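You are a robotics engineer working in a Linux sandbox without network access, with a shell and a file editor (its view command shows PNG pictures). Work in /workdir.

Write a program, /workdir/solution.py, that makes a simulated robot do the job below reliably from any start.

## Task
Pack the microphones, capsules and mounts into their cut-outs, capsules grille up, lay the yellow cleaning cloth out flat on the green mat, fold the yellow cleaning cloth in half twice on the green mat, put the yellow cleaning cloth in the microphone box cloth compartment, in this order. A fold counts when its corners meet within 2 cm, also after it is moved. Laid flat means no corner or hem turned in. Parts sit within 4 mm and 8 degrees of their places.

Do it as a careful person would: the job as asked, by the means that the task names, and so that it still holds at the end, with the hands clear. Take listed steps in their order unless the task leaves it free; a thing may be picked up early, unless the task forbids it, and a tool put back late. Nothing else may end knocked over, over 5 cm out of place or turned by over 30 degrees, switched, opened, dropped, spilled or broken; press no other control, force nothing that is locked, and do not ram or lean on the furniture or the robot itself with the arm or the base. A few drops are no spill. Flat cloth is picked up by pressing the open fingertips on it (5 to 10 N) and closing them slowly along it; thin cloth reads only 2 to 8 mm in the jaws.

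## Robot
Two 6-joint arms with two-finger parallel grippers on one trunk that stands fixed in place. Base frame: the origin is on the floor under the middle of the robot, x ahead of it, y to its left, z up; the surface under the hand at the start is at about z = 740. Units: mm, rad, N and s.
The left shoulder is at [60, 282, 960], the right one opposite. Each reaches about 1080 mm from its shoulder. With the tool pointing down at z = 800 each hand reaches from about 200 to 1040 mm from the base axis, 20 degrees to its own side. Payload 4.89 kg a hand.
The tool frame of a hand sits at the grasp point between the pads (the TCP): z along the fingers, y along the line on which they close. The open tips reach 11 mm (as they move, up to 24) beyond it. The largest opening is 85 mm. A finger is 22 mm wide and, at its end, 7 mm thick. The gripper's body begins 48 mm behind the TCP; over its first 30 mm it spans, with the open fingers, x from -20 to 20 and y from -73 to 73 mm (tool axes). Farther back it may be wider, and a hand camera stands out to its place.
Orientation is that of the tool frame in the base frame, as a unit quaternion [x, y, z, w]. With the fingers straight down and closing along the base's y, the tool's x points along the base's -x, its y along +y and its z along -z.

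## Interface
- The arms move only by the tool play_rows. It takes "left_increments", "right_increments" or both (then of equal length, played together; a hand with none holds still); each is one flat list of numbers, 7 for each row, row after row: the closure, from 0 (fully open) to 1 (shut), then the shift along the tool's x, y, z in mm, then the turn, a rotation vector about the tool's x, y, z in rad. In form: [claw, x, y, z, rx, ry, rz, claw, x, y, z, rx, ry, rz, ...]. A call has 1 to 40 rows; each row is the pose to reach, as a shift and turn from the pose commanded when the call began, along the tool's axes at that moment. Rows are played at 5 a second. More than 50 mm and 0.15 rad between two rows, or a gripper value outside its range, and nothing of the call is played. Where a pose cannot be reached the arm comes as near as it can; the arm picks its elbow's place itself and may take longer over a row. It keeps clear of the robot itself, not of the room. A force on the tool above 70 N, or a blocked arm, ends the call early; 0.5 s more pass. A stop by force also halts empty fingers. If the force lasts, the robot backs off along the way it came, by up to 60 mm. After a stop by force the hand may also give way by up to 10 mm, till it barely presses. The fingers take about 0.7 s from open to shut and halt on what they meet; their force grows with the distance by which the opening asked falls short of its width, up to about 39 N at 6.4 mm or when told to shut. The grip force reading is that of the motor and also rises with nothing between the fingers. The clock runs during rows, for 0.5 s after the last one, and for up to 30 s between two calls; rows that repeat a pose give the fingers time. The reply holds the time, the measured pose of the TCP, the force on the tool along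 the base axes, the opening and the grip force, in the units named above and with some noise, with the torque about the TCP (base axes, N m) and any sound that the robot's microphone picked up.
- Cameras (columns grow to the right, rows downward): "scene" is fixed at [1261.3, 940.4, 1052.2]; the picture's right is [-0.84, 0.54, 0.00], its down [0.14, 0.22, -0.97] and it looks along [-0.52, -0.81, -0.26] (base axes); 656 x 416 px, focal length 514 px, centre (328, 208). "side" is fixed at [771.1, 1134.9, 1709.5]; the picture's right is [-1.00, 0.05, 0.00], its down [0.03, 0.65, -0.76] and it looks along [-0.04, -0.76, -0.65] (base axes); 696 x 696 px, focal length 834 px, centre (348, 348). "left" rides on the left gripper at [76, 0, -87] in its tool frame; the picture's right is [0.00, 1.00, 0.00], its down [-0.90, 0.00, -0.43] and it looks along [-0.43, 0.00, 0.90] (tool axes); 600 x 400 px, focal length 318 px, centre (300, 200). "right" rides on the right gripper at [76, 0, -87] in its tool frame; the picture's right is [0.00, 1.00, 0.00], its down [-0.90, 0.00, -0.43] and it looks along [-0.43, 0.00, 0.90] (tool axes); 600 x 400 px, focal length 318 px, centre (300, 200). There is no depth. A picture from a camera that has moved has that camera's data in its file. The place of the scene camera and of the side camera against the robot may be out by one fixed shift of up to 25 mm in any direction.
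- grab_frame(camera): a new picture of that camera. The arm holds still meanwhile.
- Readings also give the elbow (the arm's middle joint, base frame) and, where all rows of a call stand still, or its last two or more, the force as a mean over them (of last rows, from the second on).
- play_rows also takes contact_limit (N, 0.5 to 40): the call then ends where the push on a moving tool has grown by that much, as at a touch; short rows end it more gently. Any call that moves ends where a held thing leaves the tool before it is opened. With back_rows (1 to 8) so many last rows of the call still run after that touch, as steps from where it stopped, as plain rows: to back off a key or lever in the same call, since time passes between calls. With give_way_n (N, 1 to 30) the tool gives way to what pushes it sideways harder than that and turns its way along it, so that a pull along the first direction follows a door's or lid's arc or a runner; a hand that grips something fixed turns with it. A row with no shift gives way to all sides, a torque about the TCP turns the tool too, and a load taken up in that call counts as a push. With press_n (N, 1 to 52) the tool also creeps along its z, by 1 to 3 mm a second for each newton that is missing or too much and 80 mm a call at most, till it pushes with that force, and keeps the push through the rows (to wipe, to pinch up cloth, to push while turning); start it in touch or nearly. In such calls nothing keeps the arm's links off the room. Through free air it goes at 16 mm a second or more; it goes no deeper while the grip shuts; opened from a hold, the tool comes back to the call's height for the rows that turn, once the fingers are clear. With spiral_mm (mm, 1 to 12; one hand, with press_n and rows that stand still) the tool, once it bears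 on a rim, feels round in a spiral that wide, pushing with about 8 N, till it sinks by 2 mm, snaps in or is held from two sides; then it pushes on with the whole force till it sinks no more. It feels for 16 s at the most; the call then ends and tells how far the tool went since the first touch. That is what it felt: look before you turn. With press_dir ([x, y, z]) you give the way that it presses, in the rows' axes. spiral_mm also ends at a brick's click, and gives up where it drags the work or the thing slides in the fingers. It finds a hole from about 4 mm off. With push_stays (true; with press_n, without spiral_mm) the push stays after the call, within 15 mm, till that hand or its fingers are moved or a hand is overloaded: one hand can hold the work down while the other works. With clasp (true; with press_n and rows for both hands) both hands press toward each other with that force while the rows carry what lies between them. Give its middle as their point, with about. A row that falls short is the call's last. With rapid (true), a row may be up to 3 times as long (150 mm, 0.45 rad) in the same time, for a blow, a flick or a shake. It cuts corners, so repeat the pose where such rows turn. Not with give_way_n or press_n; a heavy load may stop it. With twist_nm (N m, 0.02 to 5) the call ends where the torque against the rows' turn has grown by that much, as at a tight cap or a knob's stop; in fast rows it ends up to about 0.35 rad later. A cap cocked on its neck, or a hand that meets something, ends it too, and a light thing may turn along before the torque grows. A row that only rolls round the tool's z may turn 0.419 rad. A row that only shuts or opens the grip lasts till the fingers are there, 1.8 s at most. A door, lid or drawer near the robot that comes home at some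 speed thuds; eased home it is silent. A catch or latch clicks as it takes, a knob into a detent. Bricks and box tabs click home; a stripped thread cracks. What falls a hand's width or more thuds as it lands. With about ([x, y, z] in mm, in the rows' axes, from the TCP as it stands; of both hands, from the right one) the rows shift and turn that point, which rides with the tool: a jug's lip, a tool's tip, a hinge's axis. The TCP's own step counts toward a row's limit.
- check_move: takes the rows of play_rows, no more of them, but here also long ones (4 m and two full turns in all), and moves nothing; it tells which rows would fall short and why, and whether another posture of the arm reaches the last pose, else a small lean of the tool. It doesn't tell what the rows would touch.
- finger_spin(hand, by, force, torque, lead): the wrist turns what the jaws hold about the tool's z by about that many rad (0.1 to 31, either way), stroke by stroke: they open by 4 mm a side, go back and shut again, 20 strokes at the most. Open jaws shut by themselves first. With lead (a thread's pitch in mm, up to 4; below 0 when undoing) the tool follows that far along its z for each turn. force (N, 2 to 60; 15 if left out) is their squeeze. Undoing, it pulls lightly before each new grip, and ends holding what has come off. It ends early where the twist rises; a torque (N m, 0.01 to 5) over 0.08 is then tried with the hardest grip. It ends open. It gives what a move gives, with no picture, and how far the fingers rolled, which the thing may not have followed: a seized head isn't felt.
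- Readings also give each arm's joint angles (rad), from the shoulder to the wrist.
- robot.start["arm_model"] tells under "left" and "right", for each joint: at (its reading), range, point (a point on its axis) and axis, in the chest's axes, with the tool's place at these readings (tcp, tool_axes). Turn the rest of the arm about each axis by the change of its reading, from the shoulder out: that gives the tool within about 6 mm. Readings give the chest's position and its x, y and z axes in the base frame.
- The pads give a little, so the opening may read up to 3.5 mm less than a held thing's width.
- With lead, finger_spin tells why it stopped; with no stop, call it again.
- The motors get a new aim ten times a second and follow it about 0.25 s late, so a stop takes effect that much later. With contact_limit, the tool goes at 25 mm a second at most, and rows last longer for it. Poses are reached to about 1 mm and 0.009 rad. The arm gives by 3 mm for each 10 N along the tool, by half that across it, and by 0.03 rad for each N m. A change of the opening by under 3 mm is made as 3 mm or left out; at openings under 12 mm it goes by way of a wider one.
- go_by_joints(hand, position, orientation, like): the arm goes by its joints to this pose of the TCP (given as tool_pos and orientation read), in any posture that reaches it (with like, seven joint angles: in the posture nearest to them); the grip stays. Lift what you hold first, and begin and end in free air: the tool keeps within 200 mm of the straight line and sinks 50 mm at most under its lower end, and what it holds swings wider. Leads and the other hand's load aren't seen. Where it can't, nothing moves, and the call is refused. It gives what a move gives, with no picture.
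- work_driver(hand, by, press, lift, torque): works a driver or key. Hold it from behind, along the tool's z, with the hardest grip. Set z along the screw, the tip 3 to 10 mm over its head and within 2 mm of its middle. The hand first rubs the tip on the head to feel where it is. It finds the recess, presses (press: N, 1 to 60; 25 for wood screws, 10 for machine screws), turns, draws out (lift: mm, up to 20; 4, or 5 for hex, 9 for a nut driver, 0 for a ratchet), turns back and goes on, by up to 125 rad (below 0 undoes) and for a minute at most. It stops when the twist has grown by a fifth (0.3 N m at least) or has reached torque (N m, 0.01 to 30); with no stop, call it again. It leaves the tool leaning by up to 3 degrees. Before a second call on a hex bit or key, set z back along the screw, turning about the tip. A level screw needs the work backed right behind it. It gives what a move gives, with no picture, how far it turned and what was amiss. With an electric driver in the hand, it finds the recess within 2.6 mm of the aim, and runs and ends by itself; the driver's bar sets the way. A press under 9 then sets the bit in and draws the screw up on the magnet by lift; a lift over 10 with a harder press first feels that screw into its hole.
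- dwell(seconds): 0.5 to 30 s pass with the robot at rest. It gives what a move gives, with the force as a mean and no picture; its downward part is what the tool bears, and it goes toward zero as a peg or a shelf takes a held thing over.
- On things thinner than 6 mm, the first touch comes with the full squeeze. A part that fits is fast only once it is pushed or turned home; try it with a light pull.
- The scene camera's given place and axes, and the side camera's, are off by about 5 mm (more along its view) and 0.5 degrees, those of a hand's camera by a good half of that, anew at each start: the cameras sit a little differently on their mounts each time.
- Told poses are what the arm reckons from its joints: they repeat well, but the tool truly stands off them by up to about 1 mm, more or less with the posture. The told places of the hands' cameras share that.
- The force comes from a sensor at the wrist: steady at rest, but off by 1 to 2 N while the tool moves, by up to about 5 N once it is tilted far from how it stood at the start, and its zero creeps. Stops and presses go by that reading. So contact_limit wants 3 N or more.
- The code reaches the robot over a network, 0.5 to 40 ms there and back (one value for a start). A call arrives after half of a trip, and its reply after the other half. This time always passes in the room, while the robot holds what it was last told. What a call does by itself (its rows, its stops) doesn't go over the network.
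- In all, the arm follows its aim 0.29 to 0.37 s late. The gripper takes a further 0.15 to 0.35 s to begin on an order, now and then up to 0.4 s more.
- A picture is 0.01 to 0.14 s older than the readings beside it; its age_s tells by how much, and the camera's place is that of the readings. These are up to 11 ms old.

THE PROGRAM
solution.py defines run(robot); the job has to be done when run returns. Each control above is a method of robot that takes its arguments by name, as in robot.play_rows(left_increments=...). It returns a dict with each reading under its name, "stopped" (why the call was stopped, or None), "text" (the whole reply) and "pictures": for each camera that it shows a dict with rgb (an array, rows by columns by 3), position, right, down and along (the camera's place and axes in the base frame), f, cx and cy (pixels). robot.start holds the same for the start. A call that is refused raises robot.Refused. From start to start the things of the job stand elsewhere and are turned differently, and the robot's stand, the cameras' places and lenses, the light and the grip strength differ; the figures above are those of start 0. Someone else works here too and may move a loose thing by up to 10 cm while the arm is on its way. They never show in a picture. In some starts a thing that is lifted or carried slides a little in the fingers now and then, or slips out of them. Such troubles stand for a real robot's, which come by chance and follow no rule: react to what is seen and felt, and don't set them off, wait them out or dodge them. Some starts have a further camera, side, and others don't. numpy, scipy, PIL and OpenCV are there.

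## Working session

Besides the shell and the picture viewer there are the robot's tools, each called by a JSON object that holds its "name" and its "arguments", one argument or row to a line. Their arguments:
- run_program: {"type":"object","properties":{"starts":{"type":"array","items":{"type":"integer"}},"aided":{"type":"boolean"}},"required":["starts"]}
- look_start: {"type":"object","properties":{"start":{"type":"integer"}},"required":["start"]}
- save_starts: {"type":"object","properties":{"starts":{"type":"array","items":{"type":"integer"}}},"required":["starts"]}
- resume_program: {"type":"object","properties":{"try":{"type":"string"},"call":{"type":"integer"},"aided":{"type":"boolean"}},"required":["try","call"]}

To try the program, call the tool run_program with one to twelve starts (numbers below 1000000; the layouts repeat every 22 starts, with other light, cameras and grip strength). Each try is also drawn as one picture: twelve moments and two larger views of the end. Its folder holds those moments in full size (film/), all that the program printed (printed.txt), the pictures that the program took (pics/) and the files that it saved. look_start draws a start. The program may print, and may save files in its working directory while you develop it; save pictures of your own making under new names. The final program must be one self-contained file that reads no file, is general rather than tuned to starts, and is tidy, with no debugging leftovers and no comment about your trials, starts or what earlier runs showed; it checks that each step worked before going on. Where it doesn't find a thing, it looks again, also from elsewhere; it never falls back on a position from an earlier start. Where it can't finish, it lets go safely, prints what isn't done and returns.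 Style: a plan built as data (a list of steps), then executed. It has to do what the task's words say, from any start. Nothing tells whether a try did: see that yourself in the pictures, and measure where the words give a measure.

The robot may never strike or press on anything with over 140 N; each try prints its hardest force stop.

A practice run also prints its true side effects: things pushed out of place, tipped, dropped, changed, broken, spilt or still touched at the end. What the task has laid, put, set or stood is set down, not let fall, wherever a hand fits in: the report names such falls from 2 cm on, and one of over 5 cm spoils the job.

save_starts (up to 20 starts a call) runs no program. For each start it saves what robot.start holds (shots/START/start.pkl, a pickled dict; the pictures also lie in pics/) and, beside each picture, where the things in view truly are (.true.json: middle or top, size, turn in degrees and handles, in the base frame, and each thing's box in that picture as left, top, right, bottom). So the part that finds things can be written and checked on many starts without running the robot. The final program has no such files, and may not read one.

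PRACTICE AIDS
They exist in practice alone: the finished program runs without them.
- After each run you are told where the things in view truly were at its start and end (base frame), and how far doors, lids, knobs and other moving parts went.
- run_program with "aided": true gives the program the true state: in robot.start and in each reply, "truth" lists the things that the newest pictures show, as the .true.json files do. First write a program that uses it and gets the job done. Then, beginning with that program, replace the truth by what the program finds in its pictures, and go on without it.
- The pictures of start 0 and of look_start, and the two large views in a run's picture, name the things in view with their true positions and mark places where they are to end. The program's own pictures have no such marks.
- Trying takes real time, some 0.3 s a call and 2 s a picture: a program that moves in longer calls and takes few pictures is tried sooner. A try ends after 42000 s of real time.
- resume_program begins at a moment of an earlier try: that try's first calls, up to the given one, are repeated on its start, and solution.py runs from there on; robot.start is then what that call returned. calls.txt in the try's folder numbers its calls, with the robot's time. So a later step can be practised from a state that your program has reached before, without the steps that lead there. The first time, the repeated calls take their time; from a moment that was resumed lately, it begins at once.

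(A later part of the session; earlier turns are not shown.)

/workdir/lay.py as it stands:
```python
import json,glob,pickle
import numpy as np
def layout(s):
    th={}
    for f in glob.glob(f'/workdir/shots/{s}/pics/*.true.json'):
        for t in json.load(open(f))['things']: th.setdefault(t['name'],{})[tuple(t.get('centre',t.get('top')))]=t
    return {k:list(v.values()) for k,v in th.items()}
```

```bash
cd /workdir; cat fin/g_hands.py fin/h_flatten.py
```

```text
# ---------------------------------------------------------------- pinching and carrying the cloth

LAYER = 2.0                       # the cloth's thickness
RIGHT_HEM = -194.0                # the mat's y at which the cloth's right side is to lie
FRONT_EDGE = -220.0               # the mat's x at which the table ends
GATHERED = 8.0                    # the opening down to which the fingers close under a press
FIRM = 12.0                       # the least grip force of fingers that are truly shut

# A pinch. Its closing line points to the outer finger; `lean` is where the fingers should point, and `tilt` lowers the outer one.
Hold = namedtuple("Hold", "spot line width cost lean tilt", defaults=[0.0, np.zeros(3), 0.0])
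Grip = namedtuple("Grip", "hold tip axes twist last_axes")


def edge_drop(axes, opening=0.0):
    """How far the lowest edge of the fingers lies under the point between their tips."""
    shortening = 56.7 - np.sqrt(57.0 ** 2 - (opening / 2 - 6.0) ** 2)
    return 11 * abs(axes[2, 0]) + (7 + opening / 2) * abs(axes[2, 1]) - shortening


def tilted(axes, toward, angle):
    """The axes with the hand's body tipped toward this direction."""
    return turn(np.cross(UP, toward) * angle) @ axes


def descent(end, way, length, run_up):
    """Points along which a hanging cloth is drawn down, so that its lower edge is swept back and it lies without slack."""
    return [end - way * back + UP * up for back, up in ((length + run_up, length + 12), (length - 25, length - 38), (30, 24), (0, 0))]


def arcs(starts, goals, twist):
    """For each hand (point, turn made) on the way to its goal, while the pair turns about its middle."""
    first, last = (np.mean(list(points.values()), 0) for points in (starts, goals))
    shares = np.linspace(0.0, 1.0, 2 + int(abs(twist) / 0.3) * (len(starts) - 1))[:-1]
    return {hand: [((1 - share) * (first + turn(UP * share * twist) @ (starts[hand] - first))
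                    + share * (last + turn(UP * (share - 1) * twist) @ (goals[hand] - last)), turn(UP * share * twist))
                   for share in shares] for hand in starts}


class ClothHands:
    """Pinches the cloth, carries it and lets it go, with one hand or both."""

    def __init__(self, scene):
        self.scene, self.rig, self.arms = scene, scene.rig, scene.arms

    def mat_axis(self, quarters=0):
        return heading(self.scene.mat[2] + quarters * np.pi / 2)

    def front(self):
        """The mat's x at which the cloth's near side is to lie."""
        return next((x for x in np.arange(-178, -110, 8.0)
                     if self.arms["left"].reaches(self.scene.on_mat(x + 38, 60), tool_down(0), 40)), -110.0)

    def may_pinch(self, spot):
        box = self.scene.box
        return (clearance(spot, box, BOX_HALF) > 30 and within(self.scene.mat, spot)[0] > FRONT_EDGE + 30
                or clearance(spot, compartment_of(box), COMPARTMENT_HALF) < -40)

    def run_up(self, ends, way, length):
        """The longest run-up for a descent that the hands can reach."""
        for run_up in (75, 60, 45, 35, 25):
            starts = {hand: descent(end, way, length, run_up)[0] for hand, end in ends.items()}
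            if all(self.arms[hand].reaches(start, self.arms[hand].stretched(start, tool_down(0.0))) for hand, start in starts.items()):
                return run_up
        return 15

    def options(self, hand, holds, twist, swing, course, dodges):
        """The ways in which this hand can take the cloth and bring it along, as (cost, grip, poses)."""
        arm = self.arms[hand]
        for hold, side, dodge in itertools.product(holds, (np.pi / 2, -np.pi / 2), dodges):
            yaw, spot = hold.line + side, at(hold.spot, TABLE + level_at(self.scene.box, hold.spot))
            wish = hold.lean @ heading(yaw)
            lean = arm.upright(spot, yaw, wish + dodge)
            if lean is None or not self.may_pinch(spot):
                continue
            last_lean = arm.upright(course[-1], yaw + twist, wish + dodge, 0.36) or wish + dodge
            axes, last_axes = (tilted(tool_down(yaw + made, leaned), heading(hold.line + made), hold.tilt)
                               for made, leaned in ((0.0, lean), (twist, last_lean)))
            tip = spot + heading(yaw) * np.clip(60 * lean, -8, 8) + UP * edge_drop(axes, hold.width)
            carried = [(point, made @ axes) for point, made in swing] + [(point, last_axes) for point in course]
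            poses = [(tip, axes, hold.width), (tip - heading(hold.line) * hold.width / 2, axes, 0.0)]
            poses += [(point, arm.stretched(point, attitude), 0.0) for point, attitude in carried]
            rolls = np.array([arm.posture(*pose[:2])[1] for pose in poses])
            if all(arm.reaches(*pose[:2]) for pose in poses[:1] + poses[2:]) and (len(dodges) == 1 or abs(np.diff(rolls)).max() < 2.0):
                strain = abs(np.hypot(*poses[-1][1][2, :2]) - np.hypot(wish, hold.tilt))
                cost = hold.cost + 1.5 * abs(lean - wish) + strain + 0.05 * abs(rolls).max() + 0.2 * np.ptp(rolls)
                yield cost, Grip(hold, tip, axes, twist, last_axes), poses

    def plan(self, holds, twist, courses):
        """The best grips out of each hand's holds with which the cloth can be turned so far and follow the courses; or None."""
        swings = arcs({hand: own[0].spot + UP * 90 for hand, own in holds.items()}, {hand: own[0] for hand, own in courses.items()}, twist)
        dodges = (0.0,) if len(holds) == 1 else (0.0, 0.16, -0.16, 0.32, -0.32)
        options = [list(self.options(hand, own, twist, swings[hand], courses[hand], dodges)) for hand, own in holds.items()]
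        for choice in sorted(itertools.product(*options), key=lambda choice: sum(option[0] for option in choice))[:400]:
            grips, poses = ({hand: option[index] for hand, option in zip(holds, choice)} for index in (1, 2))
            if len(holds) == 1 or (self.rig.gap({hand: own[:2] for hand, own in poses.items()}) > 4 and self.rig.gap(poses) > 4
                                   and self.rig.gap(self.rig.rows(self.approach(grips, 1), 45.0)) > 4):
                return grips
        return None

    def approach(self, grips, layers):
        """The ways of the open fingertips to just over the cloth."""
        ways = {}
        for hand, grip in grips.items():
            now, tip = self.arms[hand].tip, grip.tip + UP * max(LAYER * layers + 1 - grip.hold.tilt * grip.hold.width, 3.0)
            ways[hand] = [(at(now, max(now[2], TABLE + 60)),), (tip + UP * 70, grip.axes, grip.hold.width)]
            ways[hand] += [(tip + UP * rise,) for rise in (28, 9, 0)]
        return ways

    def holds(self, hand, least=0.25):
        return self.arms[hand].opening == 0 and self.rig.read(hand, "opening") > least and self.rig.read(hand, "grip_force") > 1.5

    def shut(self, hands):
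        """Shuts the fingers in a move of its own; those that halt without force are eased and shut again."""
        for attempt in range(3):
            if attempt:
                self.rig.move(**{hand: [(None, None, max(GATHERED, self.rig.read(hand, "opening") + 4))] for hand in hands})
            self.rig.move(**{hand: [(None, None, 0.0)] for hand in hands})
            hands = [hand for hand in hands if self.rig.read(hand, "grip_force") < FIRM]
            if not hands:
                return

    def pinch(self, grips, layers=1, slide=1.0, least=0.25):
        """Presses the open fingertips on the cloth and shuts them; with `slide` the inner finger keeps its place."""
        rig, missing = self.rig, grips
        for attempt in range(3):
            if rig.move(**self.approach(missing, layers)):
                break
            rows = {}
            for hand, (hold, _, axes, *_) in missing.items():
                out = axes[:, 1] * np.sign(axes[:, 1] @ heading(hold.line))
                closing = list(np.linspace(hold.width, GATHERED, 6)) + [GATHERED]
                rows[hand] = [(self.arms[hand].tip - slide * out * (hold.width - opening) / 2, axes, opening)
                              for opening in [hold.width] * 4 + closing]
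            rig.play(rows, press_n=8 + attempt)
            self.shut(missing)
            rig.move(step=8, hold=1, **{hand: [(self.arms[hand].tip + UP * 14,)] for hand in missing})
            log("PINCH", attempt, layers, {hand: (rig.read(hand, "opening"), rig.read(hand, "grip_force"), round(57 * np.hypot(*grips[hand].axes[2, :2]))) for hand in missing})
            for hand in missing:
                self.arms[hand].sync(rig.reply)
            missing = {hand: grip._replace(hold=grip.hold._replace(width=grip.hold.width + 4),
                                           tip=grip.tip - 4 * slide * heading(grip.hold.line))
                       for hand, grip in missing.items() if not self.holds(hand, least)}
            if not missing:
                return True
            rig.move(**{hand: [(None, None, 36.0)] for hand in missing})
        self.set_down()
        return False

    def low(self, hand, point, axes, opening=0.0):
        """The pose in which the lowest edge of the fingers is as high as this point."""
        axes = self.arms[hand].stretched(point, axes)
        return point + UP * edge_drop(axes, opening), axes, opening

    def follow(self, ways, step):
        """Moves the pinched cloth along the ways; if it is lost, sets down what is left."""
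        stopped = self.rig.move(step=step, hold=1, **ways)
        if stopped or not all(map(self.holds, ways)):
            log("LOST", stopped, [self.rig.read(hand, "opening") for hand in ways])
            self.set_down()
            return False
        return True

    def hoist(self, grips, goals, height, step):
        """Lifts the cloth straight up to this height and swings it to the goals."""
        twist = next(iter(grips.values())).twist
        swings = arcs({hand: at(self.arms[hand].tip, TABLE + height) for hand in grips}, goals, twist)
        return self.follow({hand: [(point, made @ grip.axes) for point, made in swings[hand]] + [(goals[hand], grip.last_axes)]
                            for hand, grip in grips.items()}, step)

    def carry(self, grips, courses, step):
        return self.follow({hand: [self.low(hand, point, grips[hand].last_axes) for point in course]
                            for hand, course in courses.items()}, step)

    def sweep(self, grips, ends, length):
        """Lets go, and brushes the pinched ridge down and outward with the inner finger."""
        ways = {}
        for hand, grip in grips.items():
            out = heading(grip.hold.line + grip.twist)
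            ways[hand] = [self.low(hand, ends[hand] + out * share * length, grip.last_axes, 16.0)
                          for share in (0, 0, 0, 0, 0.15, 0.3, 0.5, 0.75, 1)]
            ways[hand] += [(ways[hand][-1][0] + UP * rise,) for rise in (10, 35, 75)]
        if self.rig.move(**ways):
            self.set_down()

    def unpinch(self, grips):
        """Opens under a light press, the inner finger at rest, so that the outer one draws the pinched ridge flat."""
        rows = {}
        for hand, grip in grips.items():
            arm, out, wide = self.arms[hand], heading(grip.hold.line + grip.twist), grip.hold.width + 24
            rows[hand] = [(arm.tip + out * opening / 2 + UP * (edge_drop(arm.axes, opening) - edge_drop(arm.axes)), arm.axes, opening)
                          for opening in [0, 0, 0, 6, 12, 12, *np.arange(18, wide, 6), wide, wide]]
        self.rig.play(rows, press_n=4)
        self.rig.move(step=20, **{hand: [(self.arms[hand].tip + UP * 10,), (self.arms[hand].tip + UP * 70,)] for hand in grips})

    def set_down(self):
        """Lets go and lifts the hands clear; a cloth that hangs from one of them is first drawn down on the mat."""
        scene, rig = self.scene, self.rig
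        holder = next((hand for hand, arm in self.arms.items() if self.holds(hand) and (
            arm.tip[2] > TABLE + 60 or within(scene.mat, arm.tip)[0] < FRONT_EDGE + 50)), None)
        free = [hand for hand in HANDS if hand != holder]
        rig.move(**{hand: [(None, None, max(self.arms[hand].opening, 30.0))] for hand in free})
        rig.move(**{hand: [(at(self.arms[hand].tip, max(self.arms[hand].tip[2], TABLE + 90)),)] for hand in free})
        if holder:
            arm, other = self.arms[holder], self.arms[other_than(holder)]
            rig.move(**{other.name: [(other.tip + 80 * unit(at(other.tip - arm.tip, 0)),), scene.rest_pose(other.name)]})
            end = scene.on_mat(self.front() + 60, RIGHT_HEM + 45, LAYER + 4)
            course = [self.low(holder, point, arm.axes) for point in descent(end, -self.mat_axis(), 280, 20)]
            rig.move(step=35, **{holder: [(at(arm.tip, TABLE + 380),)] + course})
            rig.move(**{holder: [(None, None, 30.0)]})
            rig.move(**{holder: [(arm.tip + UP * 70,)]})
            scene.cloth = scene.on_mat(0, -120)


# ---------------------------------------------------------------- laying the cloth flat

PINCH_WIDTH = 32.0
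MOST_SPREADS = 60                 # over the whole job


def holds_at(corner, wish):
    """Pinches with both fingertips on this tip of the outline; best is a closing line turned by `wish` from its middle."""
    half, holds = np.clip(corner.angle / 2, 0.55, 0.95), []
    normals = np.array([heading(angle_of(corner.out) + sign * (np.pi / 2 - half)) for sign in (1, -1)])
    for swing in np.radians([-45, -22, 0, 22, 45]):
        line = angle_of(corner.out) + swing
        insets = (PINCH_WIDTH / 2 + 7) * abs(normals @ heading(line)) + 11 * abs(normals @ heading(line + np.pi / 2)) + 3
        spot = corner.point[:2] - np.linalg.solve(normals[:, :2], insets)
        holds.append(Hold(at(spot, TABLE), line, PINCH_WIDTH, 0.6 * abs(swing - wish)))
    return sorted(holds, key=lambda hold: hold.cost)


def inset(corner, hold, twist):
    """From the tip to the finger that stays, when both are turned so far."""
    return turn(UP * twist) @ at(hold.spot - hold.width / 2 * heading(hold.line) - corner.point, 0)


class Flattener(ClothHands):
    """Hangs the cloth from two corners and draws it down on the mat, again and again till it lies flat."""

    def __init__(self, scene):
        super().__init__(scene)
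        self.random = np.random.default_rng(0)
        self.areas = []           # the share of the cloth that lay open, before each move
        self.laid = []            # where the held tips were let go, and how sure it was that they are corners
        self.trail = None         # the way in which the cloth trailed behind the hands
        self.turned = True        # whether the last move turned the cloth

    def flatten(self):
        while len(self.areas) < MOST_SPREADS:
            outline = self.scene.see_cloth()
            if self.lies_flat(outline):
                self.laid, self.trail = [], None
                return
            self.areas.append(area_of(outline) / SIDE ** 2)
            moves = self.finishing_moves(outline) + self.opening_moves(outline)
            self.laid, self.trail = [], None
            if not any(move() for _, move in sorted(moves, key=lambda entry: -entry[0])[:40]):
                self.fetch(outline)
        raise Halt("the cloth does not come to lie flat")

    def lies_flat(self, outline):
        """Whether the outline is the full square with all its corners, on the mat and placed for folding."""
        if area_of(outline) < 0.99 * SIDE ** 2:
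            return False
        square = quadrangle(outline, self.scene.mat)
        points = within(self.scene.mat, [corner.point for corner in square])[:, :2]
        return (all(SIDE - 9 < corner.lengths[0] < SIDE + 20 and abs(corner.angle - np.pi / 2) < 0.09 and corner.gap < 9.5 for corner in square)
                and (abs(points) < np.add(MAT_HALF, 6)).all() and abs(points[:2, 1] - RIGHT_HEM).max() < 28)

    def finishing_moves(self, outline):
        """For a cloth that is nearly open: spreads by one of its sides that comb out the worse corners, as (worth, move)."""
        if self.areas[-1] < 0.85:
            return []
        square = quadrangle(outline, self.scene.mat)
        near_right, far_right, far_left, near_left = (
            corner._replace(point=corner.point - max(corner.gap - 5, 0) * corner.out) for corner in square)
        flaws = [max(corner.gap - 8, 0) for corner in square]
        keep = self.turned and flaws[0] >= flaws[2] + 0.3 * flaws[1]
        flip = len(self.areas) % 6 == 0 and min(self.areas[-5:]) > 0.85
        sides = [(7 + 4 * keep, far_left, far_right, 1), (9, far_right, near_right, 1), (8, near_right, far_right, -1),
                 (6 + 6 * flip, near_left, near_right, 1)]
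        return [(worth, partial(self.spread, left, right, sense)) for worth, left, right, sense in sides
                if abs(np.linalg.norm(left.point - right.point) - SIDE) < 60]

    def sureness(self, corner, outline):
        """From 0 to 1: how sure it is that this tip is a corner: by its looks, now or when it was taken, or as it hung lowest."""
        signs = [trueness(corner)] + [0.7 * was for point, was in self.laid if np.linalg.norm((point - corner.point)[:2]) < 30]
        if self.trail is not None and corner.angle < 2.6:
            signs.append(0.45 * np.exp(-(((outline - corner.point) @ self.trail).max() / 50) ** 2))
        return max(signs)

    def opening_moves(self, outline):
        """Draws by one tip and spreads by two, as (worth, move); worth most are sure corners with a straight hem between them."""
        corners, moves = corners_of(outline), []
        stuck = len(self.areas) % 4 == 0 and max(self.areas[-4:]) < 0.6
        for corner in corners:
            sure = self.sureness(corner, outline)
            moves.append((sure - 0.3 + 2 * stuck + 0.2 * self.random.random(), partial(self.draw, corner)))
            ahead = np.roll(outline, -np.linalg.norm(outline - corner.point, axis=1).argmin(), 0)
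            for sense, path in ((-1, ahead[::-1]), (1, ahead)):
                for other in corners * (sense < 0) + [edge_point(path, 200.0, sense)]:
                    chord = other.point - corner.point
                    edge = path[:np.linalg.norm(path - other.point, axis=1).argmin() + 1]
                    length, inward = np.linalg.norm(chord), sense * np.cross(UP, unit(chord))
                    if not 130 < length < SIDE + 20 or np.mean((outline - corner.point) @ inward > 0) < 0.6:
                        continue
                    straight = np.exp(-(abs((edge - corner.point) @ inward).max() / 14) ** 2)
                    again = sum(np.linalg.norm((point - tip.point)[:2]) < 50 for point, _ in self.laid for tip in (corner, other)) > 1
                    worth = (sure + self.sureness(other, outline) + 0.3 * length / SIDE - 1.5 * again + 0.2 * self.random.random()
                             + 0.4 * straight * (length / SIDE + (length > SIDE - 30)))
                    first, second = (corner, other)[::sense]
                    moves += [(worth, partial(self.spread, first, second, -1)), (worth + 0.05, partial(self.spread, second, first, 1))]
        return moves

    def fetch(self, outline):
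        """Takes the cloth wherever a hand can, and draws it down on the mat."""
        inner = np.float32(outline[::4, :2])
        spots = [at(spot, TABLE) for spot in itertools.product(*map(np.arange, inner.min(0), inner.max(0), (12, 12)))
                 if cv2.pointPolygonTest(inner, tuple(map(float, spot)), True) > 16]
        for hand, arm in self.arms.items():
            for spot in sorted(spots, key=lambda spot: np.linalg.norm(spot - arm.base) + 40 * self.random.random()):
                over = {hand: [spot + UP * 120]}
                grips = self.plan({hand: [Hold(spot, arm.bearing(spot) + np.pi / 2, 44.0)]}, 0.0, over)
                if grips:
                    log("FETCH", hand, within(self.scene.mat, spot)[:2])
                    if self.pinch(grips, 2, 0.0) and self.carry(grips, over, 25.0):
                        self.set_down()
                    return
        raise Halt("the cloth is out of reach")

    def draw(self, corner):
        """Draws the cloth out by this tip to the mat's right side, where both hands reach it; False if it can't be taken."""
        scene = self.scene
        goal, way = scene.on_mat(self.front() + 230, RIGHT_HEM - 12, LAYER + 1), heading(scene.mat[2] - 1.25)
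        along = at(goal - corner.point, 0)
        dragged = np.linalg.norm(along) > 80 and unit(along) @ corner.out > 0.2 and unit(along) @ way > 0.4
        holds, twist = holds_at(corner, 0.0), wrap(angle_of(way) - angle_of(corner.out))

        def courses(hold):
            end = goal + inset(corner, hold, twist)
            if dragged:
                return {"left": [hold.spot + 0.25 * (end - hold.spot) + UP * 45, end - way * 30 + UP * 24, end]}
            return {"left": [at((hold.spot + scene.on_mat(-60, 0)) / 2, TABLE + 390)] + descent(end, way, 340, 25)}

        grips = self.plan({"left": holds}, twist, courses(holds[0]))
        if grips is None:
            return False
        log("DRAW", within(scene.mat, corner.point)[:2].round().tolist(), round(trueness(corner), 2), dragged)
        if self.pinch(grips) and self.carry(grips, courses(grips["left"].hold), 35.0):
            self.unpinch(grips)
            scene.cloth, self.laid, self.trail = (goal + scene.on_mat(-60, 150)) / 2, [(goal, trueness(corner))], -way
        self.turned = True
        return True

    def spread(self, left, right, sense):
        """Hangs the cloth from these two tips, stretches it and draws it down flat; False if the hands can't take them.

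        With sense -1 it is drawn toward the robot, with +1 away from it, over the table's edge, which combs it out.
        """
        scene, corners = self.scene, {"left": left, "right": right}
        way, aside, front = sense * self.mat_axis(), self.mat_axis(1), self.front()
        twist = wrap(angle_of(aside) - angle_of(left.point - right.point))

        def courses(holds, span):
            insets = {hand: inset(corners[hand], holds[hand], twist) for hand in HANDS}
            back = {hand: np.clip(-way @ insets[hand], 10, 45) for hand in HANDS}
            y = RIGHT_HEM + np.clip(aside @ insets["right"], 25, 45)
            ends = {hand: scene.on_mat(front + SIDE / 2 + sense * (SIDE / 2 - back[hand]), y + span * (hand == "left"), LAYER + 1)
                    for hand in HANDS}
            length = SIDE - np.mean(list(back.values()))
            if sense > 0 and front < FRONT_EDGE + 70:
                edge = front + length - FRONT_EDGE
                combing = [(edge - 120, length + 65), (edge + 40, length + 65), (edge + 40, 150), (edge - 25, 40), (30, 24), (0, 0)]
                return {hand: [end - way * short + UP * up for short, up in combing] for hand, end in ends.items()}
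            run_up = self.run_up(ends, way, length)
            return {hand: [end - way * 200 + UP * (length + 65)] + descent(end, way, length, run_up) for hand, end in ends.items()}

        holds = {"left": holds_at(left, sense * np.pi / 4), "right": holds_at(right, -sense * np.pi / 4)}
        span = np.clip(np.linalg.norm(left.point - right.point) - 90, 120, SIDE - 105)
        grips = self.plan(holds, twist, courses({hand: own[0] for hand, own in holds.items()}, span))
        if grips is None:
            return False
        log("SPREAD", sense, round(np.degrees(twist)), [(within(scene.mat, c.point)[:2].round().tolist(), round(trueness(c), 2), round(np.degrees(wrap(grips[h].hold.line - angle_of(c.out))))) for h, c in corners.items()])
        holds, self.turned = {hand: grip.hold for hand, grip in grips.items()}, abs(twist) > 0.6
        if not (self.pinch(grips) and self.hoist(grips, {hand: own[0] for hand, own in courses(holds, span).items()}, 100.0, 35.0)):
            return True
        self.rig.move(step=4, options={"contact_limit": 3}, left=[(courses(holds, SIDE - 45)["left"][0],)])
        for arm in self.arms.values():
            arm.sync(self.rig.reply)
        taut = courses(holds, aside @ (self.arms["left"].tip - self.arms["right"].tip) - 4)
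        log("WIDTH", round(aside @ (self.arms["left"].tip - self.arms["right"].tip)), [self.rig.read(hand, "opening") for hand in HANDS])
        if not all(map(self.holds, HANDS)):
            self.set_down()
        elif self.carry(grips, {hand: own[1:] for hand, own in taut.items()}, 30.0):
            self.unpinch(grips)
            self.laid = [(taut[hand][-1] - inset(corners[hand], holds[hand], twist), trueness(corners[hand])) for hand in HANDS]
            scene.cloth, self.trail = scene.on_mat(front + SIDE / 2, RIGHT_HEM + SIDE / 2), -way
        return True
```

```bash
cd /workdir; cat fin/i_fold.py fin/j_plan.py fin/dev.py; cat fake6.py
```

```text
# ---------------------------------------------------------------- folding and stowing

ONE_FOLD, TWO_FOLDS = 1.2, 2.35   # the least opening of fingers that hold a ridge of one layer, and of two
HALF = 150.0                      # the width of the halved cloth, with its rounded crease


class Folder(ClothHands):
    """Folds the cloth by pinching up its middle line, so that both halves hang down together, and laying it on its side."""

    corners = None            # of the cloth as it was last measured

    def measured(self, length, width, height, level):
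        """The cloth's corners, near right first, once it is seen to have this size along and across the mat."""
        square = quadrangle(self.scene.see_cloth(height, level, np.pi / 2 * (length > width + 50)), self.scene.mat)
        excess = np.array([corner.lengths[0] for corner in square]) - [length, width, length, width]
        log("MEASURED", excess, [round(corner.gap, 1) for corner in square])
        if excess.max() > 14 or excess.min() < -14 or max(corner.gap for corner in square) > 16:
            raise Halt("the cloth's sides and corners do not meet as they should")
        return [corner.point for corner in square]

    def drape(self, right, left, hold, inset, middle, way, length, run_up=None):
        """Grips near both ends of a line on the cloth, and the courses that lay this line down round the middle, leading this way."""
        along, start = unit(left - right), (left + right) / 2
        line = angle_of(along) + np.pi / 2
        twist = wrap(angle_of(way) - line)
        inward = {"left": -along, "right": along}
        spots = {"left": left - along * inset, "right": right + along * inset}

        def courses(tips):
            ends = {hand: middle + turn(UP * twist) @ at(tip - start - 1.5 * inward[hand], 0) for hand, tip in tips.items()}
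            return {hand: descent(end, way, length, run_up or self.run_up(ends, way, length)) for hand, end in ends.items()}

        holds = {hand: [hold._replace(spot=spot, line=line, lean=inward[hand] * hold.lean)] for hand, spot in spots.items()}
        grips = self.plan(holds, twist, courses(spots))
        log("DRAPE", grips is not None, round(np.degrees(twist)))
        return grips, grips and courses({hand: grip.tip for hand, grip in grips.items()})

    def halving(self, corners, hold, inset, middle, way, layers):
        """The drape that brings the cloth's near side to its far side."""
        near_right, far_right, far_left, near_left = corners
        length = np.linalg.norm(far_right + far_left - near_right - near_left) / 4 - 19 - layers
        middle = middle + UP * (2 * layers * LAYER + 0.7)
        grips, courses = self.drape((near_right + far_right) / 2, (near_left + far_left) / 2, hold, inset, middle, way, length)
        if grips is None:
            raise Halt("the hands can't reach the line of the fold")
        self.scene.cloth = middle - 60 * way
        return grips, courses

    def hang(self, grips, courses, spare):
        """Lifts the pinched cloth till it hangs free, and brings it to over the start of the courses."""
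        goals = {hand: course[0] + UP * spare for hand, course in courses.items()}
        return self.hoist(grips, goals, goals["left"][2] - TABLE, 28.0)

    def fold_once(self):
        scene = self.scene
        corners = [corner.point for corner in quadrangle(scene.last_outline, scene.mat)]
        middle = scene.on_mat(max(self.front() + 150, -20), RIGHT_HEM + 11)
        grips, courses = self.halving(corners, Hold(None, None, 40.0, lean=0.0), 17.0, middle, self.mat_axis(-1), 1)
        if not (self.pinch(grips, 1, 0.0, ONE_FOLD) and self.hang(grips, courses, 15) and self.carry(grips, courses, 25.0)):
            raise Halt("the hands lost the cloth")
        self.sweep(grips, {hand: course[-1] for hand, course in courses.items()}, 36.0)
        self.corners = self.measured(2 * HALF, HALF, 360.0, 2.5)

    def fold_again(self):
        way, middle = -self.mat_axis(), self.scene.on_mat(-70, RIGHT_HEM + 72)
        grips, courses = self.halving(self.corners, Hold(None, None, 44.0, lean=0.16), 10.0, middle, way, 2)
        if not (self.pinch_strip(grips) and self.hang(grips, courses, 15) and self.lay_on_side(grips, courses, way)):
            raise Halt("the hands lost a layer of the cloth")
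        self.corners = self.measured(HALF, HALF, 300.0, 5.0)

    def pinch_strip(self, grips):
        """Takes both layers of the halved cloth at both ends of its middle line.

        At the crease the right hand's pinch brings up both; at the open side a pinch would take the top one alone.
        So the right hand raises the two layers as a tent, and the left one takes that by its faces.
        """
        rig, width = self.rig, grips["left"].hold.width
        if not rig.move(**self.approach(grips, 2)):
            for stage in ([1.0] * 5, [1.0, 0.86, 0.73], [0.73, 0.59, 0.45], [0.45, 0.32, 0.18, 0.18]):
                openings = {"left": 24 + (width - 24) * np.array(stage), "right": width * np.array(stage)}
                rig.play({hand: [(self.arms[hand].tip, grip.axes, opening) for opening in openings[hand]]
                          for hand, grip in grips.items()}, press_n=7, push_stays=True)
            rig.move(left=[(None, None, 24.0)], right=[(None, None, 0.0)])
            if rig.read("right", "grip_force") < FIRM:
                self.shut(["right"])
            left, right = (self.arms[hand].tip for hand in HANDS)
            rig.move(step=8, left=[(left + UP * 7,), (left + UP * 18, None, width)], right=[(right + UP * 7,), (right + UP * 40,)])
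            if self.holds("right", TWO_FOLDS) and self.take_by_faces("left", width):
                return self.follow({hand: [(at(self.arms[hand].tip, TABLE + 85),)] for hand in HANDS}, 20.0)
        log("STRIP failed", [(rig.read(hand, "opening"), rig.read(hand, "grip_force")) for hand in HANDS])
        self.set_down()
        return False

    def take_by_faces(self, hand, width):
        """Shuts the open fingers on a standing ridge of two layers: lower if they miss one, higher if it braces itself."""
        arm = self.arms[hand]
        for _ in range(3):
            closing = np.linspace(width, GATHERED, 6)[1:]
            self.rig.move(**{hand: [(arm.tip + UP * 0.3 * count, None, opening) for count, opening in enumerate(closing)]})
            self.shut([hand])
            held = self.rig.read(hand, "opening")
            log("FACES", held, self.rig.read(hand, "grip_force"), "right", self.rig.read("right", "opening"))
            if TWO_FOLDS < held < 5.0:
                return True
            self.rig.move(**{hand: [(None, None, width)]})
            self.rig.move(**{hand: [(arm.tip + UP * (3.0 if held > 5.0 else -6.0),)]})
        return False

    def lay_on_side(self, grips, courses, way):
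        """Draws the hanging cloth down while the hands tip over with it, so that its layers are not bent and shifted."""
        tips = {"left": 0.85, "right": 0.6}
        ways = {hand: [self.low(hand, point + UP * spare, tilted(grips[hand].last_axes, way, share * tips[hand]))
                       for point, share, spare in zip(course, (0.0, 0.6, 1.0, 1.0), (0, 0, 0, 5))] for hand, course in courses.items()}
        if not self.follow(ways, 25.0):
            return False
        log("LAID", [self.rig.read(hand, "opening") for hand in HANDS])
        clear = {hand: arm.tip - 24 * arm.axes[:, 2] for hand, arm in self.arms.items()}
        self.rig.move(step=8, **{hand: [(None, None, 16.0), (point,), (point + UP * 30,)] for hand, point in clear.items()})
        self.rig.move(**{hand: [(point + UP * 90, grips[hand].last_axes)] for hand, point in clear.items()})
        return True

    def stow(self):
        """Takes the folded cloth by its second crease, one finger on it and one before it, and draws it into the compartment."""
        scene, bite, hold = self.scene, 24.0, Hold(None, None, 40.0, lean=0.16, tilt=0.15)
        scene.inspect()
        near_right, far_right, far_left, near_left = self.measured(HALF, HALF, 300.0, 5.0)
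        length = np.linalg.norm(far_right + far_left - near_right - near_left) / 2 - bite
        out = np.cross(UP, unit(near_left - near_right))
        right, left = (corner - out * (bite - hold.width / 2) for corner in (near_right, near_left))
        ways = [heading(scene.box[2] + quarter * np.pi / 2) for quarter in range(4)]
        costs = [abs(wrap(angle_of(way) - angle_of(out) - 0.7)) + more for way, more in zip(ways, (0.0, 0.9, 0.0, 0.6))]
        for way in np.array(ways)[np.argsort(costs)]:
            middle = placed(scene.box, [0, COMPARTMENT, FLOOR + 4 * LAYER + 0.7]) + way * (length - bite) / 2
            grips, courses = self.drape(right, left, hold, 15.0, middle, way, length + 2, 85)
            if grips:
                break
        else:
            raise Halt("the hands can't bring the cloth to the box")
        if not (self.pinch(grips, 4, 1.0, TWO_FOLDS) and self.hang(grips, courses, 45) and self.carry(grips, courses, 25.0)):
            raise Halt("the hands lost a layer of the cloth")
        self.sweep(grips, {hand: course[-1] for hand, course in courses.items()}, 30.0)
        scene.cloth = middle
        self.check_stowed()

    def check_stowed(self):
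        """Looks whether the cloth lies within the compartment and is still as small as it was folded."""
        for attempt in range(3):
            picture = self.scene.inspect(attempt)
            compartment = compartment_of(self.scene.box)
            outline, whole = yellow_area(picture, compartment, height=FLOOR + 5)
            if outline is not None and whole:
                size = cv2.minAreaRect(np.float32(outline[:, :2]))[1]
                log("STOWED", np.array(size), round(clearance(outline, compartment, COMPARTMENT_HALF).max(), 1))
                if clearance(outline, compartment, COMPARTMENT_HALF).max() < 4 and max(size) < HALF + 22:
                    return
        raise Halt("the cloth does not lie folded in its compartment")


# ---------------------------------------------------------------- the plan

MOST_FAILURES = 14
Step = namedtuple("Step", "name action back_to", defaults=[None])       # after a failure, work goes on at `back_to` or here


def make_plan(scene, packer, flattener, folder):
    packing = [Step(f"pack {kind} {number}", partial(packer.pack, kind, index))
               for kind in ("microphone", "capsule", "mount") for number, index in ((1, 1), (2, 0))]
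    flatten = "lay the cloth out flat"
    return [
        Step("find the box", scene.locate_box),
        *packing,
        Step("check the packed parts", packer.check, packing[0].name),
        Step("find the mat", scene.locate_mat),
        Step("slide the box off the mat", packer.park_box),
        Step(flatten, flattener.flatten),
        Step("fold the cloth in half", folder.fold_once, flatten),
        Step("fold it in half again", folder.fold_again, flatten),
        Step("put it in its compartment", folder.stow, flatten),
    ]


def execute(plan, failures, recover):
    """Does the steps in their order, going back where one fails; returns those that are left undone."""
    names, index = [step.name for step in plan], 0
    for _ in range(MOST_FAILURES):
        try:
            while index < len(plan):
                log("STEP", plan[index].name)
                plan[index].action()
                index += 1
            break
        except failures as reason:
            print(f"{names[index]}: {reason}")
            log("FAILED", names[index], reason)
            index = names.index(plan[index].back_to or names[index])
            recover()
    return names[index:]


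def run(robot):
    scene = Scene(robot)
    packer, flattener, folder = Packer(scene), Flattener(scene), Folder(scene)

    def let_go():
        if scene.mat is None:
            for hand in HANDS:
                packer.let_go(hand, max(scene.arms[hand].opening, 36.0))
        else:
            folder.set_down()

    tidying = [Step("slide the box back", packer.return_box),
               Step("clear the hands", lambda: scene.go("left", *scene.rest_pose("left")))]
    undone = [name for plan in (make_plan(scene, packer, flattener, folder), tidying)
              for name in execute(plan, (Halt, robot.Refused), let_go)]
    print("Not done: " + "; ".join(undone) if undone else "All steps are done.")


import pickle, time, traceback
np.set_printoptions(precision=1, suppress=True, linewidth=200, legacy='1.25')
_LOG = open("log.txt", "w")
def log(*a):
    print(*a, file=_LOG, flush=True)
class DevRobot:
    def __init__(s, robot):
        s.r = robot; s.start = dict(robot.start); s.start.setdefault('arm_model', {'left': {'point': [[60, 420, 0]]}, 'right': {'point': [[60, -420, 0]]}}); s.Refused = robot.Refused; s.n = 0; s.truth = robot.start.get("truth"); s.t = 0; s.last = robot.start; s.calls = 0
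    def __getattr__(s, name):
        f = getattr(s.r, name)
        def g(**kw):
            r = f(**kw); s.calls += 1
            if r.get("truth"): s.truth = r["truth"]
            if "time" in r:
                s.t = r["time"]; s.last = r
                hs = [h for h in HANDS if h + "_increments" in kw]
                log(f"  #{s.calls} t={s.t} n={max([len(kw[h+'_increments'])//7 for h in hs] or [0])}", *[f"{h[0]} {r[h+'_tool_pos']} F{r[h+'_force']} o{r[h+'_opening']} g{r[h+'_grip_force']}" for h in hs], *([r["stopped"][:150]] if r["stopped"] else []), *[f"{k}: {v}" for k, v in r.items() if "sound" in k or "short" in k or "heard" in k])
            if name == "grab_frame":
                s.n += 1
                p = r["pictures"][kw["camera"]]
                d = {k: v for k, v in p.items() if k != "rgb"}
                d.update(png=cv2.imencode(".png", p["rgb"])[1], truth=r.get("truth"), reading={k: v for k, v in s.last.items() if k not in ("pictures", "text", "truth")}, call=s.calls)
                pickle.dump(d, open(f"p{s.n:03d}_{kw['camera']}.pkl", "wb"))
                c = s.thing("yellow cleaning cloth")
                log(f"  #{s.calls} pic p{s.n:03d} {kw['camera']}", *([np.array(c[0]["own_corners"]).astype(int).tolist(), c[0]["lies_open"], c[0]["top_z"]] if c and r.get("truth") else []))
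            return r
        return g
    def thing(s, name):
        return [x for x in (s.truth or []) if x["name"] == name]
WALL = [1e9]
def truth(scene):
    T=scene.rig.robot.thing('yellow cleaning cloth')
    return (within(scene.mat,np.array(T[0]['own_corners'],float)),T[0]['lies_open'],T[0]['top_z']-740) if T else (np.zeros((4,3)),0,0)
def stage(scene,name,outline=None):
    c,o,z=truth(scene)
    d=dict(name=name,pic=scene.rig.robot.n,t=scene.rig.robot.t,true=c.round().tolist(),open=o,top=z,spread=float(np.linalg.norm(c[:,None,:2]-c[:,:2],axis=2).max().round()),spread3=float(np.linalg.norm(c[:,None]-c,axis=2).max().round()))
    if outline is not None:
        q=quadrangle(outline,scene.mat); d.update(area=round(area_of(outline)/292**2,3),quad=[within(scene.mat,k.point)[:2].round().tolist() for k in q],gaps=[round(k.gap,1) for k in q])
    log('STAGE',d)
_see=Scene.see_cloth
def see(scene,height=540.,*a):
    if height>500 and scene.rig.robot.t>WALL[0]: raise KeyboardInterrupt
    o=_see(scene,height,*a); stage(scene,{540:'look',360:'fold1',300:'fold2'}[int(height)],o); return o
Scene.see_cloth=see
_cs=Folder.check_stowed
def cs(f):
    try: _cs(f)
    finally: stage(f.scene,'stowed')
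Folder.check_stowed=cs
_run=run
def main(robot): _run(robot)
def run(robot):
    try: main(DevRobot(robot))
    except KeyboardInterrupt: print('out of time')
    except Exception as e: log(traceback.format_exc()); print('EXC',repr(e)[:100])
"""Dry run of the final-form program on a painted world."""
from fake2 import *
import time,re
from multiprocessing import Pool
def one(n):
    f=Fake2(int(n)); d=f'/tmp/f{n}'; os.makedirs(d,exist_ok=True); os.chdir(d); os.environ['W']='2.9'
    G={}; exec(compile(open('/workdir/solution.py').read(),'/workdir/solution.py','exec'),G); S,P,F,D=(G[k] for k in('Scene','Packer','Flattener','Folder'))
    def lb(j): j.box=f.box.copy(); j.errors['left']=np.zeros(6)
    def insp(j,a=0): f.box=j.box; return j.look('left',j.box,340)
    S.locate_box=lb; S.calibrate=lambda j,h:j.errors.setdefault(h,np.zeros(6)); S.inspect=insp; S.track_box=lambda j,p:True; P.pack=lambda j,a,b:None; P.check=lambda j:None; D.check_stowed=lambda j:None
    c=np.array(layout(n)['yellow cleaning cloth'][0]['own_corners'],float); heap=cv2.convexHull(np.float32(dv.within(f.mat,np.r_[c,[c[:3].mean(0)+[60,-10,0]]])[:,:2]))[:,0].astype(float)
    see=S.see_cloth; k=[0]; x0=-110 if n==15 else -178; y0=-188
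    def ear(i):
        s=square(x0,y0,294,294); p=s[i]; return np.array([*s[:i],p+.1*(s[i-1]-p),p+.1*(s[(i+1)%4]-p),*s[i+1:]])
    polys=[heap,np.array([(x0+230,-205),(x0+260,-60),(x0+200,190),(x0+60,30)],float),ear(2),ear(0),ear(1),square(x0,y0,294,294),square(max(x0+150,-20)-150,-200,300,150),square(-87,-198,148,150)]
    def see2(j,*a):
        f.poly=polys[min(k[0],7)]; k[0]+=1; return see(j,*a)
    S.see_cloth=see2
    pr=f.play_rows
    def pr2(**kw):
        st=None
        if kw.get('contact_limit')==3: kw['left_increments']=kw['left_increments'][:28]; st='touch'
        return dict(pr(**kw),stopped=st,left_grip_force=20,right_grip_force=20)
    f.play_rows=pr2; t=time.time()
    G['run'](f); L=open('log.txt').read().split('\n'); out=[]
    for l in L:
        m=re.match(r'(SPREAD \S+ \S+|DRAW|FETCH \w+|DRAPE.*|LOST.*|MEET.*|FAILED.*|Trace.*|  File.*|\w*Error.*|parking.*)',l)
        if m: out.append(m[1].replace('SPREAD ','S').replace('DRAPE True','D'))
    return f'{n} t={f.t:.0f} cpu={time.time()-t:.0f} '+'; '.join(out)[:600]
if __name__=='__main__':
    with Pool(2) as p:
        for r in p.imap(one,[int(a) for a in sys.argv[1:]] or range(22)): print(r,flush=True)
```

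```bash
cd /workdir; cat fake2.py | head -80; cat fake.py | head -70; grep -B6 -A6 MEET /tmp/f15/log.txt | head -50
```

```text
"""Dry run: kinematic robot, painted world (table, mat, box taken from truth, polygon cloth)."""
import sys,os,runpy,pickle,numpy as np,cv2,dv
from fake import Fake,Rot
from lay import layout
from t7 import matpose
class Fake2(Fake):
    def __init__(s,n):
        s.start=pickle.load(open(f'/workdir/shots/{n}/start.pkl','rb')); L=layout(n); s.T=[t for v in L.values() for t in v]; s.start['truth']=s.T; s.cur=dict(s.start); s.t=0
        s.mat=matpose(L); b=L['microphone box'][0]; s.box=np.r_[b['centre'][:2],np.radians(b['yaw'])]
        s.poly=np.array([(10,232),(-40,300),(-120,440),(-170,380),(-120,266)],float)
    def grab_frame(s,camera):
        p=dict(s.start['pictures'].get(camera,s.start['pictures']['scene']))
        if camera in('left','right'):
            A=Rot.from_quat(s.cur[camera+'_orientation']).as_matrix()
            p.update(position=s.cur[camera+'_tool_pos']+A@[76,0,-87],right=A[:,1],down=A@dv.unit([-.9,0,-.43]),along=A@dv.unit([-.43,0,.9]))
            w=dv.on_level(p,np.dstack(np.meshgrid(np.arange(600),np.arange(400))),740.); q=dv.within(s.mat,w); x,y=q[...,0],q[...,1]
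            im=np.zeros((400,600,3),np.uint8); im[:]=(90,30,30); im[(x>-220)&(x<610)&(y>-655)]=(200,160,115)
            im[(abs(x)<185)&(abs(y)<200)]=(70,115,85); im[(x>90)&(x<300)&(y>-625)&(y<-505)]=(150,20,20)
            im[dv.clearance(w,s.box,dv.BOX_HALF)<0]=(40,50,90)
            M=np.zeros((1200,1200),np.uint8); cv2.fillPoly(M,[(s.poly+600).round().astype(np.int32)],255)
            im[dv.sample(M,q[...,:2]+600)>127]=(225,180,60); p['rgb']=im
        return {'pictures':{camera:p},'truth':s.T,'stopped':None}
def square(x0,y0,a=295,b=295): return np.array([(x0,y0),(x0+a,y0),(x0+a,y0+b),(x0,y0+b)],float)
if __name__=='__main__':
  for n in sys.argv[1:]:
    f=Fake2(int(n)); os.makedirs('/tmp/f',exist_ok=True); os.chdir('/tmp/f'); os.environ['W']='4'
    src=open('/workdir/solution.py').read(); G={}; exec(compile(src,'/workdir/solution.py','exec'),G)
    J=G['Job2']
    def lb(j): j.box=f.box.copy()
    def cal(j,h): j.errors[h]=np.zeros(6)
    def insp(j,a=0): f.box=j.box; return j.look('left',j.box,340)
    J.locate_box=lb; J.calibrate=cal; J.inspect=insp; J.track_box=lambda j,p:True
    see=J.see_cloth; k=[0]; x0=-110 if n=='15' else -183
    polys=[f.poly,np.array([(x0+150,-205),(x0+260,-60),(x0+200,190),(x0+60,30)],float),square(x0+5,-180,270,280),square(x0,-192,292,292)]
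    def see2(j):
        if k[0]<4: f.poly=polys[k[0]]
        k[0]+=1; return see(j)
    J.see_cloth=see2; to=J.turn_over
    def to2(j,g,goals,layers,low=True):
        f.poly=square(x0,-192,146,292) if layers==1 else square(x0,-46 if low else -201,146,146); return to(j,g,goals,layers,low)
    J.turn_over=to2; J.holds=lambda j,h,l=1:j.arms[h].opening==0
    pr=f.play_rows
    def pr2(**kw):
        if kw.get('contact_limit')==3: kw['left_increments']=kw['left_increments'][:21]; return dict(pr(**kw),stopped='touch')
        return dict(pr(**kw),stopped=None)
    f.play_rows=pr2
    G['run'](f); print(n,'ok',round(f.t)); os.system('grep -E "^(parking|Trace|  File|[A-Za-z]*Error|Halt|fold|no |PINCH|CARRY|SEEN)" /tmp/f/log.txt | sed "s/PINCH 0//;s/([0-9.]*, /(/g;s/left/L/;s/right/R/" | tr -d "\'" | tr "\n" " "; echo'); os.chdir('/workdir')
"""Offline dry run with a kinematic fake robot whose pictures are warped from a real one: catches crashes and row limit violations."""
import sys,pickle,numpy as np,json,glob,os,runpy,cv2
from scipy.spatial.transform import Rotation as Rot
from lay import layout
import dv
class Refused(Exception): pass
class Fake:
    Refused=Refused
    def __init__(s,n,src,z):
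        s.start=pickle.load(open(f'/workdir/shots/{n}/start.pkl','rb')); s.T=[t for v in layout(n).values() for t in v]; s.start['truth']=s.T; s.cur=dict(s.start); s.t=0; s.src=dv.load(src); s.z=z
    def play_rows(s,**kw):
        r=dict(s.cur); r['pictures']={}
        for h in('left','right'):
            if h+'_increments' not in kw: continue
            a=np.array(kw[h+'_increments']).reshape(-1,7); assert len(a)<=40
            p=np.array(r[h+'_tool_pos']); R=Rot.from_quat(r[h+'_orientation'])
            z=np.vstack([np.zeros(7),a])
            assert np.linalg.norm(np.diff(z[:,1:4],axis=0),axis=1).max()<=50*(3 if kw.get('rapid') else 1),'step'
            q=Rot.from_rotvec(z[:,4:]); assert (q[:-1].inv()*q[1:]).magnitude().max()<=.15,'turn'
            r[h+'_tool_pos']=(p+R.apply(a[-1,1:4])).round(2).tolist(); r[h+'_orientation']=list((R*q[-1]).as_quat()); r[h+'_opening']=round(max(float(os.environ.get('W',16.5)),85*(1-a[-1,0])),1)
        s.t+=len(a)/5+.5; r['time']=round(s.t,1); s.cur=r; return r
    def grab_frame(s,camera):
        p=dict(s.start['pictures'][camera])
        if camera in('left','right'):
            A=Rot.from_quat(s.cur[camera+'_orientation']).as_matrix()
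            p.update(position=s.cur[camera+'_tool_pos']+A@[76,0,-87],right=A[:,1],down=A@dv.unit([-.9,0,-.43]),along=A@dv.unit([-.43,0,.9]))
            p['rgb']=dv.sample(s.src['rgb'],dv.project(s.src,dv.on_level(p,np.dstack(np.meshgrid(np.arange(600),np.arange(400))),s.z)))
        return {'pictures':{camera:p},'truth':s.T,'stopped':None}
if __name__=='__main__':
    f=Fake(int(sys.argv[1]),sys.argv[2],float(sys.argv[3])); os.makedirs('/tmp/f',exist_ok=True)
    os.chdir('/tmp/f'); runpy.run_path('/workdir/solution.py')['run'](f); print('ok',f.t)
  #114 t=241.7 n=3 l [329.4, 126.82, 787.14] F[0.0, 0.0, 0.0] o2.9 g20 r [329.76, 9.92, 788.06] F[0.0, 0.0, 0.0] o2.9 g20
PINCH 0 4 {'left': (2.9, 20, 12), 'right': (2.9, 20, 27)}
  #115 t=247.4 n=26 l [365.63, -22.5, 962.13] F[0.0, 0.0, 0.0] o2.9 g20 r [482.74, -16.18, 960.91] F[0.0, 0.0, 0.0] o2.9 g20
  #116 t=250.7 n=14 l [376.62, -232.21, 782.89] F[0.0, 0.0, 0.0] o2.9 g20 r [493.73, -225.89, 783.77] F[0.0, 0.0, 0.0] o2.9 g20
  #117 t=253.6 n=12 l [378.19, -262.17, 859.37] F[0.0, 0.0, 0.0] o16.0 g20 r [495.3, -255.85, 860.25] F[0.0, 0.0, 0.0] o16.0 g20
STEP slide the box back
MEET -41 3
MEET -29 3
MEET -39 3
FAILED slide the box back the left hand is held up on its way
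  #118 t=254.3 n=1 l [378.19, -262.17, 859.37] F[0.0, 0.0, 0.0] o30.0 g20 r [495.3, -255.85, 860.25] F[0.0, 0.0, 0.0] o30.0 g20
  #119 t=255.0 n=1 l [378.19, -262.17, 859.37] F[0.0, 0.0, 0.0] o30.0 g20 r [495.3, -255.85, 860.25] F[0.0, 0.0, 0.0] o30.0 g20
STEP slide the box back
MEET -41 3
MEET -29 3
MEET -39 3
FAILED slide the box back the left hand is held up on its way
  #120 t=255.7 n=1 l [378.19, -262.17, 859.37] F[0.0, 0.0, 0.0] o30.0 g20 r [495.3, -255.85, 860.25] F[0.0, 0.0, 0.0] o30.0 g20
  #121 t=256.4 n=1 l [378.19, -262.17, 859.37] F[0.0, 0.0, 0.0] o30.0 g20 r [495.3, -255.85, 860.25] F[0.0, 0.0, 0.0] o30.0 g20
STEP slide the box back
MEET -41 3
MEET -29 3
MEET -39 3
FAILED slide the box back the left hand is held up on its way
  #122 t=257.1 n=1 l [378.19, -262.17, 859.37] F[0.0, 0.0, 0.0] o30.0 g20 r [495.3, -255.85, 860.25] F[0.0, 0.0, 0.0] o30.0 g20
  #123 t=257.8 n=1 l [378.19, -262.17, 859.37] F[0.0, 0.0, 0.0] o30.0 g20 r [495.3, -255.85, 860.25] F[0.0, 0.0, 0.0] o30.0 g20
STEP slide the box back
MEET -41 3
MEET -29 3
MEET -39 3
FAILED slide the box back the left hand is held up on its way
  #124 t=258.5 n=1 l [378.19, -262.17, 859.37] F[0.0, 0.0, 0.0] o30.0 g20 r [495.3, -255.85, 860.25] F[0.0, 0.0, 0.0] o30.0 g20
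  #125 t=259.2 n=1 l [378.19, -262.17, 859.37] F[0.0, 0.0, 0.0] o30.0 g20 r [495.3, -255.85, 860.25] F[0.0, 0.0, 0.0] o30.0 g20
STEP slide the box back
MEET -41 3
MEET -29 3
MEET -39 3
FAILED slide the box back the left hand is held up on its way
  #126 t=259.9 n=1 l [378.19, -262.17, 859.37] F[0.0, 0.0, 0.0] o30.0 g20 r [495.3, -255.85, 860.25] F[0.0, 0.0, 0.0] o30.0 g20
  #127 t=260.6 n=1 l [378.19, -262.17, 859.37] F[0.0, 0.0, 0.0] o30.0 g20 r [495.3, -255.85, 860.25] F[0.0, 0.0, 0.0] o30.0 g20
STEP slide the box back
MEET -41 3
MEET -29 3
MEET -39 3
FAILED slide the box back the left hand is held up on its way
  #128 t=261.3 n=1 l [378.19, -262.17, 859.37] F[0.0, 0.0, 0.0] o30.0 g20 r [495.3, -255.85, 860.25] F[0.0, 0.0, 0.0] o30.0 g20
  #129 t=262.0 n=1 l [378.19, -262.17, 859.37] F[0.0, 0.0, 0.0] o30.0 g20 r [495.3, -255.85, 860.25] F[0.0, 0.0, 0.0] o30.0 g20
STEP slide the box back
MEET -41 3
MEET -29 3
```

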